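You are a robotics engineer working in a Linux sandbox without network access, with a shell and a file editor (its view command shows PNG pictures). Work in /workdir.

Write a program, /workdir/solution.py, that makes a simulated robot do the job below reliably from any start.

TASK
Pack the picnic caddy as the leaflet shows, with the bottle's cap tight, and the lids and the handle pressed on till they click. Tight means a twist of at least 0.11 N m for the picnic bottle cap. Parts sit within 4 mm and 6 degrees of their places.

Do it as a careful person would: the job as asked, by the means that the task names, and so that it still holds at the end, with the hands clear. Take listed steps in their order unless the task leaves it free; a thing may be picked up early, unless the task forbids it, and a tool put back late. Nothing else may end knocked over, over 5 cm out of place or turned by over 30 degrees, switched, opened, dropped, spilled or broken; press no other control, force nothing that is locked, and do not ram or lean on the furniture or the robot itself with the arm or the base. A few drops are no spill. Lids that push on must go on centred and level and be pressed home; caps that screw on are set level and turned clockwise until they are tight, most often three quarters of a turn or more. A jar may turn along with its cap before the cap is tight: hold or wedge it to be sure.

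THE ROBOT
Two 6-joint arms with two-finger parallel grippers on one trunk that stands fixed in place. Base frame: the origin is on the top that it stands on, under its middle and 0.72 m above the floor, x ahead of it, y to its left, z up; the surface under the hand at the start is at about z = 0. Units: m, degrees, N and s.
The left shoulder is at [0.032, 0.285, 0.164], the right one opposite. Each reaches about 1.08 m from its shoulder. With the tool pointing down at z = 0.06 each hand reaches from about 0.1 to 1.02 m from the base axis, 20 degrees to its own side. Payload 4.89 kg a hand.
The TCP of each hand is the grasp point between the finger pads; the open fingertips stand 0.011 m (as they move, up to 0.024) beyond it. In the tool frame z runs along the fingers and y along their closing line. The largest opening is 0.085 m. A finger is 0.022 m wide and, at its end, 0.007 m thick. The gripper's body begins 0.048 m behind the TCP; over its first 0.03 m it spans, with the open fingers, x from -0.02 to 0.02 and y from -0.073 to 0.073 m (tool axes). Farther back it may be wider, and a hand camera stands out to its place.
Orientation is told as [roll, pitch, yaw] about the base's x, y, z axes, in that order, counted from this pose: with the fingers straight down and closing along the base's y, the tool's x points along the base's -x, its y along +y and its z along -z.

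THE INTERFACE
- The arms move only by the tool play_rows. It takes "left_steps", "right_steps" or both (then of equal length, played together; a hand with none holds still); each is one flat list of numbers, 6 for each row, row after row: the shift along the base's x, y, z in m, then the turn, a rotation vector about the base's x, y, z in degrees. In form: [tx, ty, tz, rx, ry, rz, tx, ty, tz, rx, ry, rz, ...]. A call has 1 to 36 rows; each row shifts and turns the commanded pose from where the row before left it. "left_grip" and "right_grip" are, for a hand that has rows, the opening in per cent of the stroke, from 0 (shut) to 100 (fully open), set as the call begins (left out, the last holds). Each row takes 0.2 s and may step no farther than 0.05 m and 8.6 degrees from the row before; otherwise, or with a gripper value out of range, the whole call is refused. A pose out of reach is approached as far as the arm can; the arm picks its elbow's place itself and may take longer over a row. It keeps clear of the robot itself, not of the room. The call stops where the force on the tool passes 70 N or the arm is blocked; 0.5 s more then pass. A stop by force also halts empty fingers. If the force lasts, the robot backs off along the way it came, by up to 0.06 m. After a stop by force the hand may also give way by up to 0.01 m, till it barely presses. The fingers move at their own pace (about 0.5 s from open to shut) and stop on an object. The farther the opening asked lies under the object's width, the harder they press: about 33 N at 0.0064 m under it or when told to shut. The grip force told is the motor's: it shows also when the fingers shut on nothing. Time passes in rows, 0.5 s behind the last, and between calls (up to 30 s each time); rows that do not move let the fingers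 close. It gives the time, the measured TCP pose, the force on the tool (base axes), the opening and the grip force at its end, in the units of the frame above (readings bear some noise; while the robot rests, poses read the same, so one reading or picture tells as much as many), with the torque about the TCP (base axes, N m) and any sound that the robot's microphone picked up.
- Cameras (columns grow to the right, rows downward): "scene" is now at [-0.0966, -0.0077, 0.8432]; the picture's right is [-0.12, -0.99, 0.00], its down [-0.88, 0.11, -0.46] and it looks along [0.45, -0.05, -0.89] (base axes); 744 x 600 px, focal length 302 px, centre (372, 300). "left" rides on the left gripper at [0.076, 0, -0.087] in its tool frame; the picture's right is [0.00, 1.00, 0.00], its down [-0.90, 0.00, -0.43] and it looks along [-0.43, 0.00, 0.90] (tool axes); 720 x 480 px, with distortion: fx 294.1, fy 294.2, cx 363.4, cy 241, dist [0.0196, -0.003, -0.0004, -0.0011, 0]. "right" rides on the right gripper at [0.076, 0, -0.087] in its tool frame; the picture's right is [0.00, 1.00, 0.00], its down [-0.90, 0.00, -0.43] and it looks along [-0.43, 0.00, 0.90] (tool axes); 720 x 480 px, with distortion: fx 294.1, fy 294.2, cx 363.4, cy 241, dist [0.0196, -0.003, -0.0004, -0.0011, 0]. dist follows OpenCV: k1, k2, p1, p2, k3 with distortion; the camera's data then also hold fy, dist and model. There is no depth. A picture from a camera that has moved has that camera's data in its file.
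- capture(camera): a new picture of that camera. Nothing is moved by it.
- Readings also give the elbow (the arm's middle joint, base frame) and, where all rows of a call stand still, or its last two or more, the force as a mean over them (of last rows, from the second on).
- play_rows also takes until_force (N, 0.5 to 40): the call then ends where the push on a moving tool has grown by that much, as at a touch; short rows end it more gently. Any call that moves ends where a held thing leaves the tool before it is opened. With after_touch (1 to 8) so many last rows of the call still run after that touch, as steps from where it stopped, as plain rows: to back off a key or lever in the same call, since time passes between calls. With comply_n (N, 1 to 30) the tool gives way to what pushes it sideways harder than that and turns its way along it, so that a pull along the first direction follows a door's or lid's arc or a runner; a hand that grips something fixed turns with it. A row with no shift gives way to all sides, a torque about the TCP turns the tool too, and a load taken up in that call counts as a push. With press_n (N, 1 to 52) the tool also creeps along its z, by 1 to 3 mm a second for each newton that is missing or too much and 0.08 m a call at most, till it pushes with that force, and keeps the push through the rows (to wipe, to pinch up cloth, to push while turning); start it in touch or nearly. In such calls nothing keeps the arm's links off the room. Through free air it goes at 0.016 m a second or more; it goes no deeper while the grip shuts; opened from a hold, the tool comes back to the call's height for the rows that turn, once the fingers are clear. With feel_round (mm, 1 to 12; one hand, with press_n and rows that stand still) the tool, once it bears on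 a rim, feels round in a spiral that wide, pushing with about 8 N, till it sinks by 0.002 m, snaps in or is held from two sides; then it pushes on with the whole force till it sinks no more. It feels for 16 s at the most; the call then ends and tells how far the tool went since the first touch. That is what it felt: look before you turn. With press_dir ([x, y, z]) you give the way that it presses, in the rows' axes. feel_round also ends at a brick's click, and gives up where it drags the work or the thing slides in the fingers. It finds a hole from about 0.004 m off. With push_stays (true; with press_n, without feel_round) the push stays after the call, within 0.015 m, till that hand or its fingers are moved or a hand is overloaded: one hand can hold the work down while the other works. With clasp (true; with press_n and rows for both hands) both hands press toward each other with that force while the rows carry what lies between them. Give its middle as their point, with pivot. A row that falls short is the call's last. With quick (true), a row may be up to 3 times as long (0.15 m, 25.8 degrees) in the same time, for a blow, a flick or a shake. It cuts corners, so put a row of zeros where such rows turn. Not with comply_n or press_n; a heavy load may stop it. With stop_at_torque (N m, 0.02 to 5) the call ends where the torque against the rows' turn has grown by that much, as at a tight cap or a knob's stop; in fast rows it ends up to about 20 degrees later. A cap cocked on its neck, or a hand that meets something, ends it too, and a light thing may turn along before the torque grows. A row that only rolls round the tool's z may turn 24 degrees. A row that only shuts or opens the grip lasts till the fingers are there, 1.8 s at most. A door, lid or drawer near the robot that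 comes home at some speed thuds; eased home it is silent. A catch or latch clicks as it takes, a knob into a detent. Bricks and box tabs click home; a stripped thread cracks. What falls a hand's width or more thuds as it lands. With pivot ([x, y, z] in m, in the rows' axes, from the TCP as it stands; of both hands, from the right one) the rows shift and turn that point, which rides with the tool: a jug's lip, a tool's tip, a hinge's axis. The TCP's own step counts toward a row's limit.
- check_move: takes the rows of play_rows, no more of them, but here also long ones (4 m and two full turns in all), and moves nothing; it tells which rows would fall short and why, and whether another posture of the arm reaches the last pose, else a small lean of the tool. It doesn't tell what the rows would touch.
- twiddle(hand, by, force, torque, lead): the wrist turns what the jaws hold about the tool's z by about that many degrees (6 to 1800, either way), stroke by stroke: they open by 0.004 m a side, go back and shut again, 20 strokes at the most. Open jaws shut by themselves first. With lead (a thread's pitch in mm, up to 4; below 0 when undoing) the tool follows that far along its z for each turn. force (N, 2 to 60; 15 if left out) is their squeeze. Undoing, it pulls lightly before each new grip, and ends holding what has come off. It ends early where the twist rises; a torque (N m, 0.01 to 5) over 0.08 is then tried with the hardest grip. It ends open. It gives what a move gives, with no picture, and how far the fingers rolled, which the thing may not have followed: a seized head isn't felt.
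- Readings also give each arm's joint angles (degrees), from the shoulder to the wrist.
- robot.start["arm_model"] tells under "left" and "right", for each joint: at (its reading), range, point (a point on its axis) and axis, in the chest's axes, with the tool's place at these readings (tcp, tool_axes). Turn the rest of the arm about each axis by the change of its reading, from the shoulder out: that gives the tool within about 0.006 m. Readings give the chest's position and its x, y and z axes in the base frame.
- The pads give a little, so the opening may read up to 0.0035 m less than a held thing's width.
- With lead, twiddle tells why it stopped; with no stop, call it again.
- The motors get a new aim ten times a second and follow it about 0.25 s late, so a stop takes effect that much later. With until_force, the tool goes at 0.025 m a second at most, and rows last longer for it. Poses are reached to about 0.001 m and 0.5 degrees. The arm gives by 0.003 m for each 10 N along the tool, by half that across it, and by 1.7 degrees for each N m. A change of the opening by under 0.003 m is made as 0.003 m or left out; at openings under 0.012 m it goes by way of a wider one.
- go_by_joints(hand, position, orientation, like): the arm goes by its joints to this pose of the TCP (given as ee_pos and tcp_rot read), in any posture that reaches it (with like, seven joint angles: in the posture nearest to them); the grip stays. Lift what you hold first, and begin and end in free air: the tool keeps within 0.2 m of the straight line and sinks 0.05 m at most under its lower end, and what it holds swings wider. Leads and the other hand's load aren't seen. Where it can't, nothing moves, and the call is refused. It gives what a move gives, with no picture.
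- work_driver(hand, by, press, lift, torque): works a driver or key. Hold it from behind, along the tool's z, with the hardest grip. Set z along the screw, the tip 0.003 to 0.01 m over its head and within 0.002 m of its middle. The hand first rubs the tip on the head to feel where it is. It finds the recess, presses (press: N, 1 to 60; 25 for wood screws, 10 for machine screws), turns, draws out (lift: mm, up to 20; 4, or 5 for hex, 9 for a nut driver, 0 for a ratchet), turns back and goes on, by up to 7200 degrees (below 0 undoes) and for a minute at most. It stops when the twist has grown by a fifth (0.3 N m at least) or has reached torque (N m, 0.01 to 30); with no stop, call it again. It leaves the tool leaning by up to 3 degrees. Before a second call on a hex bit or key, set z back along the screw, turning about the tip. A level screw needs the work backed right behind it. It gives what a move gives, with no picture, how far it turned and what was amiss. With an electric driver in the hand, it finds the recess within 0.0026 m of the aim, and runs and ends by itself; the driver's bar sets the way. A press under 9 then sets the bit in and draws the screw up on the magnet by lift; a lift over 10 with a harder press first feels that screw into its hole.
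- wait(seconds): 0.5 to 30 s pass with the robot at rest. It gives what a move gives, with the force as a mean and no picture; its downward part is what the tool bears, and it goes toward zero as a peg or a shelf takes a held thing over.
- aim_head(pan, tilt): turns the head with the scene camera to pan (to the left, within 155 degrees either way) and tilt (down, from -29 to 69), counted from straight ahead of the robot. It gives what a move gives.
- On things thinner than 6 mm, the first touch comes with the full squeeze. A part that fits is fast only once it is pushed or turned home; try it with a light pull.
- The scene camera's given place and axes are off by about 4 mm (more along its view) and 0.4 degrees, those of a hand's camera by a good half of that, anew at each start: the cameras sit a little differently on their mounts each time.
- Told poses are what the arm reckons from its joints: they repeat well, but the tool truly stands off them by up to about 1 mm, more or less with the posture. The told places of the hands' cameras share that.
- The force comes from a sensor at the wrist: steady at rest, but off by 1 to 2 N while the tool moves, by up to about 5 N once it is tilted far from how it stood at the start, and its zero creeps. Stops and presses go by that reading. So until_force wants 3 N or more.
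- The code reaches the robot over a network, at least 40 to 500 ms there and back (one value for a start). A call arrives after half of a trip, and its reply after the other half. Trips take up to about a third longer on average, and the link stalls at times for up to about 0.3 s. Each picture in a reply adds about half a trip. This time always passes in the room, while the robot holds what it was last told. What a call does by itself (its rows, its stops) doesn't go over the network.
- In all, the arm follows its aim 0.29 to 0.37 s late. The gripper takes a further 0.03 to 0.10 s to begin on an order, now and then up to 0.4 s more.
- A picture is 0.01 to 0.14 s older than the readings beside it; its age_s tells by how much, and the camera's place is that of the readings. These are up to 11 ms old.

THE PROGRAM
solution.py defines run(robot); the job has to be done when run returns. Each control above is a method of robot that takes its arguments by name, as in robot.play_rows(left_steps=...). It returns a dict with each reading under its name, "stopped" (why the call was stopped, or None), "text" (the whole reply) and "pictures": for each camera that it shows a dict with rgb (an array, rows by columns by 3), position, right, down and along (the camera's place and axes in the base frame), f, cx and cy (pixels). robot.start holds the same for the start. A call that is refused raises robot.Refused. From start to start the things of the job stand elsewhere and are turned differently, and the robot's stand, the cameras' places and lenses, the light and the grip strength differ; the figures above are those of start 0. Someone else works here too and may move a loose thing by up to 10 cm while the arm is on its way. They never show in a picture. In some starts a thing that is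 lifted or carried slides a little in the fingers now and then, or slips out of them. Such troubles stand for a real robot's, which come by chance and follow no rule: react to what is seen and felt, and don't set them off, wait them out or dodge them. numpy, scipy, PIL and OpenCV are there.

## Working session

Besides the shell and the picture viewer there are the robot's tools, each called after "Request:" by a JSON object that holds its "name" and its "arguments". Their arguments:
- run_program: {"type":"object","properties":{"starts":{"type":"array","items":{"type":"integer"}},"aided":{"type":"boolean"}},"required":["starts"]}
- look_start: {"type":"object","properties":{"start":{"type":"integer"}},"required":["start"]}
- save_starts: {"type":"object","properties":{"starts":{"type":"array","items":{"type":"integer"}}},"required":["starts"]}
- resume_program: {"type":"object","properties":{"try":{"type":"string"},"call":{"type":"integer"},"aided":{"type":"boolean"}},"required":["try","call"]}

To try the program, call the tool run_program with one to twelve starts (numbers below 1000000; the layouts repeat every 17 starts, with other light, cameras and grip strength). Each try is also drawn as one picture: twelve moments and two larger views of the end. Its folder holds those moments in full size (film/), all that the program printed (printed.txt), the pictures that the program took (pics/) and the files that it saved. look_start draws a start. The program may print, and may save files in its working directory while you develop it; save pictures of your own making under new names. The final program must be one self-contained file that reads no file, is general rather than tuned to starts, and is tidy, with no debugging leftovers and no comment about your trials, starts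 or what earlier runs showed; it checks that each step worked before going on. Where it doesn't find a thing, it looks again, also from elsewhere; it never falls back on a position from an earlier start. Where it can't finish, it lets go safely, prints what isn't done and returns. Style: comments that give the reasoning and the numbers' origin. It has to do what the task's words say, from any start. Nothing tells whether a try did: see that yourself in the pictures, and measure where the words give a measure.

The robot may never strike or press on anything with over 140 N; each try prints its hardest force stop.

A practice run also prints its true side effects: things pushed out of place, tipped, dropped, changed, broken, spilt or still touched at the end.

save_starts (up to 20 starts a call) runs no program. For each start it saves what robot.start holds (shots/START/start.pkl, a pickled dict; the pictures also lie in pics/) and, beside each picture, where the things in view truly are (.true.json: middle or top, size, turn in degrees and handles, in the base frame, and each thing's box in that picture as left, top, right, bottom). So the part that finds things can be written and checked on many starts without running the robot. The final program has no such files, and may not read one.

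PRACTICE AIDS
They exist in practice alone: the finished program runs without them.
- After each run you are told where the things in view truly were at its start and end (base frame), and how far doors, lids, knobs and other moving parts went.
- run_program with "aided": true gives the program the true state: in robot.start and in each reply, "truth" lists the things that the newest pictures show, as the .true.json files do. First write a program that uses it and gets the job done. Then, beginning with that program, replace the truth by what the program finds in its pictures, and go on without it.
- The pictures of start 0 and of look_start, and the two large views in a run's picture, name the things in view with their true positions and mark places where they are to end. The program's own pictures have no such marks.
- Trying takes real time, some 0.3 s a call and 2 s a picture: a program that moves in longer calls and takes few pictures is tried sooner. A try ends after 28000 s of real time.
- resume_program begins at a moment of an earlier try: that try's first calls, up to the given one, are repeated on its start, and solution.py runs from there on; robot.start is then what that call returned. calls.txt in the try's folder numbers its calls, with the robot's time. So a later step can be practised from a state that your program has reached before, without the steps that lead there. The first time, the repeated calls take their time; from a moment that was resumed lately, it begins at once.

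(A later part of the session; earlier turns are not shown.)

```bash
cd /workdir && wc -l src/*.py dev/*.py && cat src/00_head.py src/10_kin.py src/20_parts.py
```

```text
   13 src/00_head.py
  130 src/10_kin.py
   98 src/20_parts.py
  171 src/30_room.py
  134 src/40_plan.py
  310 src/50_see.py
  108 src/60_find.py
   87 src/70_arms.py
  134 src/80_table.py
   25 dev/base0.py
   34 dev/col.py
   36 dev/collect0.py
   12 dev/data.py
    5 dev/exp1.py
   42 dev/hook.py
   35 dev/kin.py
   28 dev/layouts.py
   11 dev/leaf.py
   15 dev/lib.py
    9 dev/look.py
   71 dev/meas0.py
   22 dev/meas1.py
   39 dev/run_close.py
   21 dev/run_servo.py
   16 dev/run_survey.py
   18 dev/t_dbg.py
   12 dev/t_false.py
   20 dev/t_find.py
   15 dev/t_flat.py
   23 dev/t_plan.py
   30 dev/vis.py
 1724 total
"""Pack the picnic caddy as its leaflet shows."""
import collections
import copy
import functools
import itertools

import cv2
import numpy as np
from scipy.spatial.transform import Rotation

MM = 0.001


# ======================================================================================
# Arm geometry
# ======================================================================================
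# Lengths are read off robot.start["arm_model"]. They are given for the right arm; the left
# one is its mirror image in y and has the same joint readings. Angles are in degrees.
ARM_BASE = np.array([0.06, -0.42, 0.164])  # where the first two joint axes cross
UPPER_ARM, FOREARM = 0.425, 0.392
SHOULDER_OUT, ELBOW_BACK, WRIST_OUT = 0.138, 0.131, 0.127  # steps along the second joint's axis
WRIST_DROP, WRIST_TO_TCP = 0.100, 0.2422
# The told ranges less a few degrees; the elbow and the fifth joint are also kept away from
# the stretched postures, in which the arm could not follow straight rows.
JOINT_LOW = np.array([-160.0, -80.0, 14.0, -55.0, 15.0, -171.0])
JOINT_HIGH = np.array([160.0, 105.0, 160.0, 260.0, 165.0, 171.0])
HANDS = ("left", "right")
OTHER = {"left": "right", "right": "left"}
MIRROR = {"left": np.array([1.0, -1.0, 1.0]), "right": np.ones(3)}
UP = np.array([0.0, 0.0, 1.0])
TOOL_DOWN = np.diag([-1.0, 1.0, -1.0])  # the tool's axes at roll = pitch = yaw = 0
STROKE = 0.085


def rot_z(degrees):
    return Rotation.from_euler("z", degrees, degrees=True).as_matrix()


def rot_y(degrees):
    return Rotation.from_euler("y", degrees, degrees=True).as_matrix()


def frame(position=(0, 0, 0), axes=np.eye(3)):
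    """A pose as a 4 x 4 matrix."""
    pose = np.eye(4)
    pose[:3, :3], pose[:3, 3] = axes, position
    return pose


def shifted(pose, shift):
    """The pose moved along the base's axes."""
    return frame(pose[:3, 3] + shift, pose[:3, :3])


def apply(pose, points):
    return np.asarray(points) @ pose[:3, :3].T + pose[:3, 3]


def yaw_of(pose):
    return np.degrees(np.arctan2(pose[1, 0], pose[0, 0]))


def lean_of(pose):
    """Angle between a part's axis and the vertical."""
    return np.degrees(np.arccos(np.clip(pose[2, 2], -1, 1)))


def wrap(degrees):
    return (degrees + 180.0) % 360.0 - 180.0


def unit(vectors):
    return vectors / np.maximum(np.linalg.norm(vectors, axis=-1, keepdims=True), 1e-12)


def arm_chain(hand, joints):
    """For rows of joint angles: the tool poses, and the links as capsules (ends, radii)."""
    q = np.radians(np.atleast_2d(joints))
    sin, cos = np.sin(q), np.cos(q)
    zero = np.zeros(len(q))
    ahead = np.stack([cos[:, 0], sin[:, 0], zero], 1)
    side = np.stack([-sin[:, 0], cos[:, 0], zero], 1)

    def leaning(angle):
        return np.sin(angle)[:, None] * ahead + np.cos(angle)[:, None] * UP

    base = ARM_BASE + 0 * ahead
    shoulder = base + SHOULDER_OUT * side
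    elbow = shoulder + UPPER_ARM * leaning(q[:, 1])
    forearm = elbow - ELBOW_BACK * side
    wrist1 = forearm + FOREARM * leaning(q[:, 1] + q[:, 2])
    wrist2 = wrist1 + WRIST_OUT * side
    pitch = q[:, 1] + q[:, 2] - q[:, 3]
    out = leaning(pitch + np.pi / 2)
    wrist3 = wrist2 + WRIST_DROP * out
    z = -sin[:, 4:5] * leaning(pitch) + cos[:, 4:5] * side
    x = -cos[:, 5:6] * out - sin[:, 5:6] * np.cross(z, out)
    mirror = MIRROR[hand]
    poses = np.tile(np.eye(4), (len(q), 1, 1))
    poses[:, :3, :3] = np.stack([x, np.cross(z, x), z], 2) * mirror[:, None] * mirror
    poses[:, :3, 3] = (wrist3 + WRIST_TO_TCP * z) * mirror
    links = [(base - 0.16 * UP, base + 0.01 * UP), (base, shoulder + 0.02 * side), (shoulder, elbow),
             (elbow + 0.02 * side, forearm), (forearm, wrist1), (wrist1 - 0.02 * side, wrist2),
             (wrist2 - 0.02 * out, wrist3), (wrist3 - 0.02 * z, wrist3 + 0.13 * z)]
    return poses, np.array(links).transpose(2, 0, 1, 3) * mirror


# Radii of the links in arm_chain's order (column, shoulder, upper arm, elbow, forearm and the
# three wrist housings), measured in the cameras' pictures.
LINK_RADII = np.array([0.070, 0.062, 0.055, 0.062, 0.044, 0.042, 0.042, 0.040])


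def solve_joints(hand, poses):
    """Joint angles (elbow up) for tool poses, and whether each is within reach and range."""
    poses = np.reshape(poses, (-1, 4, 4))
    mirror = MIRROR[hand]
    x, z = poses[:, :3, 0] * mirror, poses[:, :3, 2] * mirror
    wrist3 = poses[:, :3, 3] * mirror - WRIST_TO_TCP * z - ARM_BASE
    offset = SHOULDER_OUT - ELBOW_BACK + WRIST_OUT
    radius = np.hypot(wrist3[:, 0], wrist3[:, 1])
    q1 = np.arctan2(wrist3[:, 1], wrist3[:, 0]) - np.arcsin(offset / np.maximum(radius, offset))
    ahead = np.stack([np.cos(q1), np.sin(q1), 0 * q1], 1)
    side = np.cross(UP, ahead)
    q5 = np.arccos(np.clip((z * side).sum(1), -1, 1))
    pitch = np.arctan2(-(z * ahead).sum(1), -z[:, 2])
    out = np.cos(pitch)[:, None] * ahead - np.sin(pitch)[:, None] * UP
    wrist2 = wrist3 - WRIST_DROP * out
    far, high = (wrist2 * ahead).sum(1), wrist2[:, 2]
    bend = (far ** 2 + high ** 2 - UPPER_ARM ** 2 - FOREARM ** 2) / (2 * UPPER_ARM * FOREARM)
    q3 = np.arccos(np.clip(bend, -1, 1))
    q2 = np.arctan2(far, high) - np.arctan2(FOREARM * np.sin(q3), UPPER_ARM + FOREARM * np.cos(q3))
    q6 = np.arctan2(-(x * np.cross(z, out)).sum(1), -(x * out).sum(1))
    joints = np.degrees(np.stack([q1, q2, q3, q2 + q3 - pitch, q5, q6], 1))
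    joints[:, 0] = wrap(joints[:, 0])
    # Close to the first joint's axis a short step of the tool asks for a wide swing of the arm.
    reachable = (radius > offset + 0.03) & ((joints > JOINT_LOW) & (joints < JOINT_HIGH)).all(1)
    return joints, reachable


def tip_reach(opening):
    """How far the fingertips stand beyond the TCP. They swing on 57.5 mm links, which gives
    the told 11 mm when open and 24 mm when shut."""
    return np.sqrt(0.0575 ** 2 - (0.037 - (STROKE - opening) / 2) ** 2) - 0.033


# ======================================================================================
# The things of the job
# ======================================================================================
class Solid:
    """A round or a square solid, given by sections (half x, half y, height) in mm."""

    def __init__(self, is_round, sections):
        self.is_round = is_round
        self.half_x, self.half_y, self.z = np.array(sections, float).T * MM

    def distance(self, points):
        x, y, z = np.moveaxis(points, -1, 0)
        half_x = np.interp(z, self.z, self.half_x)
        if self.is_round:
            beyond = [np.hypot(x, y) - half_x]
        else:
            beyond = [abs(x) - half_x, abs(y) - np.interp(z, self.z, self.half_y)]
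        beyond = np.array(beyond + [np.maximum(self.z[0] - z, z - self.z[-1])])
        return np.linalg.norm(np.maximum(beyond, 0), axis=0) + np.minimum(beyond.max(0), 0)

    def skin(self):
        """Points on the solid's sides, at most 12 mm apart in height."""
        z = np.linspace(self.z[0], self.z[-1], int(np.ptp(self.z) / 0.012) + 2)
        angles = np.radians(np.arange(0, 360, 22.5))
        ring = np.stack([np.cos(angles), np.sin(angles)], 1)
        if not self.is_round:
            ring /= abs(ring).max(1, keepdims=True)
        half = np.stack([np.interp(z, self.z, self.half_x), np.interp(z, self.z, self.half_y)], 1)
        return np.c_[(half[:, None] * ring).reshape(-1, 2), np.repeat(z, len(ring))]


def lathe(*profile):
    return Solid(True, [(radius, radius, z) for radius, z in profile])


def block(half_x, half_y, bottom, top):
    return Solid(False, [(half_x, half_y, bottom), (half_x, half_y, top)])


# Shapes in mm, measured in close pictures. A thing's origin is the middle of its foot; flat
# parts are wide along their x.
SHAPES = {
    "caddy": [block(120, 80, 0, 36)],
    "bottle": [lathe((28, 0), (28, 120), (16, 145), (16, 166))],
    "cap": [lathe((20.5, 0), (20.5, 21))],
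    "beaker": [lathe((23.3, 0), (23.3, 30)), lathe((27, 30), (27, 68))],
    "small tub": [lathe((21, 0), (21, 50))],
    "medium tub": [lathe((24, 0), (24, 60))],
    "large tub": [lathe((27, 0), (27, 70))],
    "small lid": [lathe((24.5, 0), (24.5, 13))],
    "medium lid": [lathe((27.5, 0), (27.5, 13))],
    "large lid": [lathe((30.5, 0), (30.5, 13))],
    "fork": [Solid(False, [(6, 2.5, 0), (6, 2.5, 70), (4.5, 2.5, 96), (12, 2.5, 106), (12, 2.5, 137)])],
    "spoon": [Solid(False, [(6, 2.5, 0), (6, 2.5, 70), (4.5, 2, 99), (11, 1.5, 104), (14, 1.5, 117),
                            (11, 1.5, 130), (4, 1, 136)])],
    "handle": [block(14, 3.75, 0, 150), block(21, 12, 26, 30),
               Solid(False, [(40, 5, 150), (50.5, 5.5, 160), (50.5, 5.5, 193), (40, 5, 203)])],
    "rack": [block(27, 16, 0, 29)],  # the wood round one flat part's slot
    "leaflet": [Solid(False, [(210, 96.5, 0), (210, 3, 265)])],
    "gift box": [block(125, 85, 0, 210)],
    "wall": [block(10, 1500, 0, 1500)],
}
SIZES = ("small", "medium", "large")
TUBS = tuple(size + " tub" for size in SIZES)
LIDS = tuple(size + " lid" for size in SIZES)
FLAT = ("fork", "spoon", "handle")

# The caddy's x runs to the right of the leaflet's view from above, its y to the back.
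# Wells are (x, y, radius) and slots (x, y, half x, half y), measured on the caddy's top.
WELLS = {"bottle": (-80, 40, 29.0), "beaker": (80, 40, 24.4), "small tub": (-80, -43, 22.1),
         "medium tub": (0, -43, 25.1), "large tub": (80, -43, 28.1)}
SLOTS = {"fork": (-22, 50, 6.5, 3.03), "spoon": (22, 50, 6.5, 3.03), "handle": (0, 0, 15.5, 4.35)}
CADDY_TOP, WELL_FLOOR = 0.036, 0.006


class Thing:
    def __init__(self, kind, pose):
        self.kind, self.pose, self.shape = kind, pose, SHAPES[kind]
        self.is_round = self.shape[0].is_round
        self.height = self.shape[-1].z[-1]
        self.radius = max(solid.half_x.max() for solid in self.shape)
        self.skin = np.vstack([solid.skin() for solid in self.shape])
        self.bound = np.linalg.norm(self.skin - self.height / 2 * UP, axis=1).max()

    @property
    def middle(self):
        return apply(self.pose, self.height / 2 * UP)

    def distance(self, points, far=0.1):
        """Signed distance of points from the thing; beyond far it is not worked out."""
        result = np.full(points.shape[:-1], far)
        near = ((points - self.middle) ** 2).sum(-1) < (self.bound + far) ** 2
        if near.any():
            local = (points[near] - self.pose[:3, 3]) @ self.pose[:3, :3]
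            result[near] = np.min([solid.distance(local) for solid in self.shape], 0)
        return result
```

```bash
cd /workdir && cat src/30_room.py src/40_plan.py
```

```text
# ======================================================================================
# Clearance and paths
# ======================================================================================
def box_points(x, y, z):
    """Points on the surface of a box (ranges in m), at most 14 mm apart."""
    axes = [np.linspace(low, high, int((high - low) / 0.014) + 2) for low, high in (x, y, z)]
    grid = np.stack(np.meshgrid(*axes), -1).reshape(-1, 3)
    return grid[((grid == grid.min(0)) | (grid == grid.max(0))).any(1)]


def gripper_boxes(opening):
    """The gripper as boxes in the tool's frame: those of the two pads, then all the others.
    The task's figures are completed by pictures of one hand taken with the other."""
    face, tip = opening / 2, tip_reach(opening)
    span = 0.063 + 0.012 * opening / STROKE

    def both_sides(x, y, z):
        return [(x, y, z), (x, (-y[1], -y[0]), z)]

    pads = (both_sides((-0.011, 0.011), (face, face + 0.007), (tip - 0.006, tip))
            + both_sides((-0.011, 0.011), (face, face + 0.013), (tip - 0.038, tip - 0.006)))
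    rest = both_sides((-0.02, 0.02), (face, face + 0.033), (tip - 0.062, tip - 0.038))  # knuckles
    rest += [((-0.02, 0.02), (-span, span), (-0.09, tip - 0.062)),  # links and palm
             ((0.065, 0.105), (-0.021, 0.021), (-0.117, -0.078)),  # camera
             ((-0.058, -0.03), (-0.017, 0.017), (-0.122, -0.082))]  # box across from the camera
    return pads, rest


@functools.lru_cache(maxsize=64)
def gripper_points(opening):
    return [np.vstack([box_points(*box) for box in boxes]) for boxes in gripper_boxes(opening)]


def along_links(links):
    """Middles and radii of balls that fill an arm's links, from the shoulder on."""
    counts = {1: 5, 2: 10, 3: 5, 4: 11, 5: 5, 6: 4, 7: 6}  # enough for a ball every 40 to 50 mm
    index = np.repeat(list(counts), list(counts.values()))
    share = np.concatenate([np.linspace(0, 1, n) for n in counts.values()])[:, None]
    return links[:, index, 0] * (1 - share) + links[:, index, 1] * share, LINK_RADII[index], index


def capsule_distance(points, ends, radius):
    """Distance of points (N x P x 3) from a capsule, or from one capsule for each N."""
    start, axis = ends[..., None, 0, :], ends[..., None, 1, :] - ends[..., None, 0, :]
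    offset = points - start
    share = np.clip((offset * axis).sum(-1) / (axis * axis).sum(-1), 0, 1)
    return np.linalg.norm(offset - share[..., None] * axis, axis=-1) - radius


# The robot's own head post as capsules: foot, bracket, pole and head.
POST = [(np.array(ends), radius) for ends, radius in (
    ([[0, 0, 0], [0, 0, 0.04]], 0.052), ([[-0.12, 0, 0.09], [0.05, 0, 0.09]], 0.033),
    ([[-0.012, 0, 0.1], [-0.165, 0, 0.79]], 0.022), ([[-0.17, 0, 0.85], [-0.12, 0, 0.85]], 0.09))]


def arm_capsules(hand, joints):
    """An idle arm as capsules; fat ones stand for its gripper and camera."""
    poses, links = arm_chain(hand, joints)
    gripper = [([[0, -0.045, -0.06], [0, 0.045, -0.06]], 0.04), ([[0, -0.04, 0], [0, 0.04, 0]], 0.025),
               ([[-0.04, 0, -0.1], [0.085, 0, -0.1]], 0.033)]
    return list(zip(links[0], LINK_RADII)) + [(apply(poses[0], ends), radius) for ends, radius in gripper]


def carried(poses, points):
    """Points of the tool's frame in the base frame, for each of the poses."""
    return points @ poses[:, :3, :3].transpose(0, 2, 1) + poses[:, None, :3, 3]


class Sweep:
    """Judges postures of one arm: with this opening and load, among these things and capsules."""

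    # What the models may be off by: the pads are known best, the arms' housings worst.
    HAND_DOUBT, ARM_DOUBT, ROBOT_DOUBT = 0.003, 0.008, 0.012
    AMPLE = 0.025  # more room than this earns nothing
    CRUISE = 0.09  # hands and loads cross over the tallest tub, in case someone has moved it

    def __init__(self, hand, things, capsules, opening=STROKE, load=None):
        self.hand, self.things, self.capsules, self.load = hand, things, capsules, load
        self.pads, self.body = gripper_points(round(opening, 3))

    def slack(self, joints):
        """Spare room (N x 5) of the pads, the rest of the hand, the arm and the load among the
        things, and of all these against the robot itself."""
        poses, links = arm_chain(self.hand, joints)
        balls, radii, index = along_links(links)
        pads, body = carried(poses, self.pads), carried(poses, self.body)
        load = pads if self.load is None else carried(poses, self.load)
        groups = [(pads, 0.0), (body, self.HAND_DOUBT), (balls, radii + self.ARM_DOUBT), (load, 0.0)]
        slack = np.full((len(poses), 5), self.AMPLE)
        for column, (points, size) in enumerate(groups):
            for thing in self.things:
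                gaps = thing.distance(points, np.max(size) + self.AMPLE) - size
                slack[:, column] = np.minimum(slack[:, column], gaps.min(1))
        for column in (1, 2):
            points, size = groups[column]
            slack[:, column] = np.minimum(slack[:, column], (points[..., 2] - size).min(1))
        # Pads and loads work right at the table, so for them it only counts once they are in it.
        for column in (0, 3):
            lowest = groups[column][0][..., 2].min(1)
            slack[:, column] = np.where(lowest < 0.0015, lowest - 0.0015, slack[:, column])
        hand = np.concatenate([pads[:, ::3], body[:, ::2], load[:, ::5]], 1)
        points = np.concatenate([hand, balls], 1)
        sizes = np.r_[np.zeros(hand.shape[1]), radii]
        gaps = [(capsule_distance(points, *capsule) - sizes).min(1) for capsule in self.capsules]
        outer = np.r_[np.ones(hand.shape[1], bool), index >= 6]  # what can meet the arm's own links
        for link in range(3):
            gaps.append((capsule_distance(points[:, outer], links[:, link], LINK_RADII[link]) - sizes[outer]).min(1))
        gaps.append(capsule_distance(hand, links[:, 4], LINK_RADII[4]).min(1))
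        slack[:, 4] = np.minimum(np.min(gaps, 0) - self.ROBOT_DOUBT, self.AMPLE)
        return slack

    def strain(self, joints):
        """For each posture 0 with ample room, growing as it shrinks, infinite with none."""
        slack = self.slack(joints)
        return np.where(slack.min(1) > 0, ((1 - slack / self.AMPLE) ** 2).sum(1), np.inf)

    def route(self, start, goal, vias=()):
        """A path of joint angles from start to goal, or None: straight up, across by the joints
        and straight down. Low ones are preferred, since a load then has least to fall."""
        ends = arm_chain(self.hand, [start, goal])[0]
        hanging = np.vstack([self.pads, self.body] + ([] if self.load is None else [self.load]))
        lowest = self.CRUISE + (ends[:, 2, 3] - carried(ends, hanging)[..., 2].min(1)).max()
        least = np.minimum(self.slack([start, goal]).min(0), 0) - 0.001  # it may begin in a tight spot
        for via in [()] + [(joints,) for joints in vias]:
            best, best_cost = None, np.inf
            for height in max(lowest, ends[:, 2, 3].min()) + np.arange(0, 0.42, 0.05):
                (up, up_ok), (down, down_ok) = (solve_joints(self.hand, upright_line(end, height)) for end in ends)
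                if not (up_ok[1:].all() and down_ok[1:].all()):
                    break
                up[0], down[0] = start, goal
                path = fine_path(self.hand, np.vstack([up, *via, down[::-1]]))
                cost = len(path) / 100
                if cost > best_cost:
                    break
                slack = self.slack(path)
                cost += ((1 - slack / self.AMPLE) ** 2).sum() / 20
                if cost < best_cost and (slack > least).all():
                    best, best_cost = path, cost
            if best is not None:
                return best
        return None


def upright_line(pose, height):
    """Poses from this one straight up to that height."""
    rise = max(height - pose[2, 3], 0.0)
    return np.array([shifted(pose, step * UP) for step in np.linspace(0, rise, int(np.ceil(rise / 0.03)) + 1)])


def fine_path(hand, corners):
    """Joint angles along straight lines between the corners, so close together that the tool
    and the wrist step by about 15 mm or 5 degrees at most."""
    poses, links = arm_chain(hand, corners)
    path = [corners[0]]
    for i, (start, end) in enumerate(itertools.pairwise(corners)):
        swing = np.radians(abs(end - start)[0]) * np.linalg.norm(links[i:i + 2, 7, 0] - links[0, 0, 1], axis=1).max()
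        shift = np.linalg.norm(poses[i + 1, :3, 3] - poses[i, :3, 3])
        count = int(np.ceil(max(max(swing, shift) / 0.015, abs(end - start).max() / 5, 1)))
        path.extend(np.linspace(start, end, count + 1)[1:])


def posture(hand_turn, reach, height, roll=0.0):
    """Joint angles with the first and the last joint as given and the tool pointing down, so far
    out from the arm's base and so high."""
    offset = SHOULDER_OUT - ELBOW_BACK + WRIST_OUT
    joints = solve_joints("right", frame([ARM_BASE[0] + reach, ARM_BASE[1] + offset, height], TOOL_DOWN))[0][0]
    joints[0], joints[5] = hand_turn, roll
    return joints


# ======================================================================================
# Choosing a hand and a grip
# ======================================================================================
class Grip:
    """A way to hold a part: where it is so wide (mm), with the pads' lowest corner so high on it
    (mm), the tool leaning about the closing line (above 0: the camera's side sinks)."""

    def __init__(self, width, low, lean, spins, cost):
        self.width, self.low, self.lean, self.spins = width * MM, low * MM, lean, spins
        self.cost = cost + abs(lean) / (25 if lean > 0 else 18)  # plumb is best, and sees best
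        self.approach = min(self.width + 0.022, STROKE)
        self.release = min(self.width + 0.012, STROKE)

    def tool(self, spin):
        """The tool's pose in the part's frame: the part's axis passes 8 mm behind the fingertips."""
        axes = rot_z(spin) @ rot_y(-self.lean) @ TOOL_DOWN
        lean = np.radians(self.lean)
        touch = (self.low + 0.008 * np.cos(lean) + 0.011 * abs(np.sin(lean))) * UP
        return frame(touch - (tip_reach(self.width - 0.002) - 0.008) * axes[:, 2], axes)


def grips(width, low, leans, spins=np.arange(0, 360, 10), cost=0.0):
    return [Grip(width, low, lean, spins, cost) for lean in sorted({*leans, *(-lean for lean in leans)})]


# Parts are taken near their top, so that the pads stay over the caddy when they are home. The
# grips at 45 degrees also serve to stand a part up that lies on its side.
GRIPS = {
    "bottle": grips(32, 147, (0, 20, 40)) + grips(56, 88, (45, 60), cost=0.5),
    "cap": grips(41, 5, (0, 15, 30, 45)),
    "beaker": grips(54, 46, (0, 20, 45)),
    "small tub": grips(42, 36, (0, 20, 45)),
    "medium tub": grips(48, 42, (0, 20, 45)),
    "large tub": grips(54, 50, (0, 20, 45)),
    "small lid": grips(49, 3, (0, 15, 30)),
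    "medium lid": grips(55, 3, (0, 15, 30)),
    "large lid": grips(61, 3, (0, 15, 30)),
    "fork": grips(5, 108, (0, 10, 20, 30), (0, 180)),
    "spoon": grips(6, 106, (0, 10, 20, 30), (0, 180)),
    "handle": grips(12.5, 184, (0, 10, 20, 30), (0, 180)),
}
HOVER = 0.055  # over a grip: the fingertips clear the part by 30 mm and the camera sees all of it


class Plan:
    """One hand's tool poses at the part and at its goal, and the paths that lead there."""

    def __init__(self, hand, grip, pick, place, cost):
        self.hand, self.grip, self.pick, self.place, self.cost = hand, grip, pick, place, cost
        self.park = self.approach = None  # filled in by find_paths


def pose_strain(hand, things, capsules, poses, stages):
    """The worst strain of each tool pose over stages of (height above it, opening)."""
    total = np.zeros(len(poses))
    for rise, opening in stages:
        live = np.flatnonzero(np.isfinite(total))
        joints, reachable = solve_joints(hand, [shifted(pose, rise * UP) for pose in poses[live]])
        total[live[~reachable]] = np.inf
        if reachable.any():
            strain = Sweep(hand, things, capsules, opening).strain(joints[reachable])
            # Spare range on every joint leaves room for the corrections that a close look asks for.
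            spare = np.minimum(joints - JOINT_LOW, JOINT_HIGH - joints)[reachable].min(1)
            strain += np.maximum(1 - spare / 12, 0)
            total[live[reachable]] = np.maximum(total[live[reachable]], strain)
    return total


def transfer_plans(things, part, goal, rise):
    """The ways to take the part to the goal pose, which it enters from so high above; best first."""
    others = [thing for thing in things if thing is not part]
    plans = []
    for hand, grip in itertools.product(HANDS, GRIPS[part.kind]):
        if lean_of(part.pose) > 45 > abs(grip.lean):
            continue
        tools = np.array([grip.tool(spin) for spin in grip.spins])
        picks, places = part.pose @ tools, goal @ tools
        fixed = POST + arm_capsules(OTHER[hand], np.zeros(6))[:1]  # of the other arm, just its column
        pick_strain = pose_strain(hand, others, fixed, picks, [(0, grip.approach), (0, grip.width), (HOVER, STROKE)])
        if np.isinf(pick_strain).all():
            continue
        place_strain = pose_strain(hand, others, fixed, places, [(0, grip.release), (rise, grip.width)])
        if part.is_round:  # its turn about its own axis is free, so each end takes its best
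            pairs = itertools.product(spread_best(pick_strain), spread_best(place_strain))
        else:
            pairs = zip(range(len(tools)), range(len(tools)))
        for i, j in pairs:
            # A short reach makes for a stiff and true arm, and leaves the other one in peace.
            reach = sum(np.linalg.norm(pose[:2, 3] - (ARM_BASE * MIRROR[hand])[:2]) for pose in (picks[i], places[j]))
            plans.append(Plan(hand, grip, picks[i], places[j], pick_strain[i] + place_strain[j] + grip.cost + reach))
    return sorted((plan for plan in plans if np.isfinite(plan.cost)), key=lambda plan: plan.cost)


def spread_best(strain):
    """The best of 36 spins and the best that is at least 60 degrees from it. Neighbouring spins
    count a little, which picks the middle of a free range."""
    bounded = np.minimum(strain, 4)
    score = strain + 0.1 * sum(np.roll(bounded, step) for step in (-2, -1, 1, 2))
    first = score.argmin()
    far = abs(wrap(10.0 * (np.arange(len(score)) - first))) >= 60
    return first, np.where(far, score, np.inf).argmin()


PARK_REACH, PARK_HEIGHT = 0.2, 0.7  # an idle hand waits folded up, above the other arm's wrist
DETOURS = [posture(turn, reach, height) for reach, height in ((0.4, 0.45), (0.25, 0.6)) for turn in (0, 40, -40)]


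def find_paths(plan, things, part, joints, rise):
    """Fills in the path that takes the other arm out of the way and the one to the hover over
    the part. Tells whether there are such paths, and one from there on to the goal."""
    hand, idle, grip = plan.hand, OTHER[plan.hand], plan.grip
    others = [thing for thing in things if thing is not part]
    stops = [shifted(plan.pick, HOVER * UP), plan.pick, shifted(plan.place, rise * UP), plan.place]
    stops = solve_joints(hand, stops)[0]
    load = apply(np.linalg.inv(plan.pick) @ part.pose, part.skin)
    turn, roll = joints[idle][[0, 5]]
    parks = [posture(to, PARK_REACH, PARK_HEIGHT, roll) for to in np.r_[turn, np.arange(-110, 50, 15)]]
    costs = [Sweep(hand, [], arm_capsules(idle, park), grip.approach).strain(stops).max()
             + Sweep(idle, things, POST).strain([park])[0] + abs(park[0] - turn) / 400
             + max(park[0] + 20, 0) / 100 for park in parks]  # turned outward it is least in the way
    for index in np.argsort(costs)[:4]:
        if np.isinf(costs[index]):
            break
        capsules = POST + arm_capsules(idle, parks[index])
        plan.park = Sweep(idle, things, POST + arm_capsules(hand, joints[hand])).route(joints[idle], parks[index])
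        if plan.park is None:
            continue
        plan.approach = Sweep(hand, things, capsules).route(joints[hand], stops[0], DETOURS)
        if plan.approach is not None and Sweep(hand, others, capsules, grip.width, load).route(
                stops[0], stops[2], DETOURS) is not None:
            return True
    return False
```

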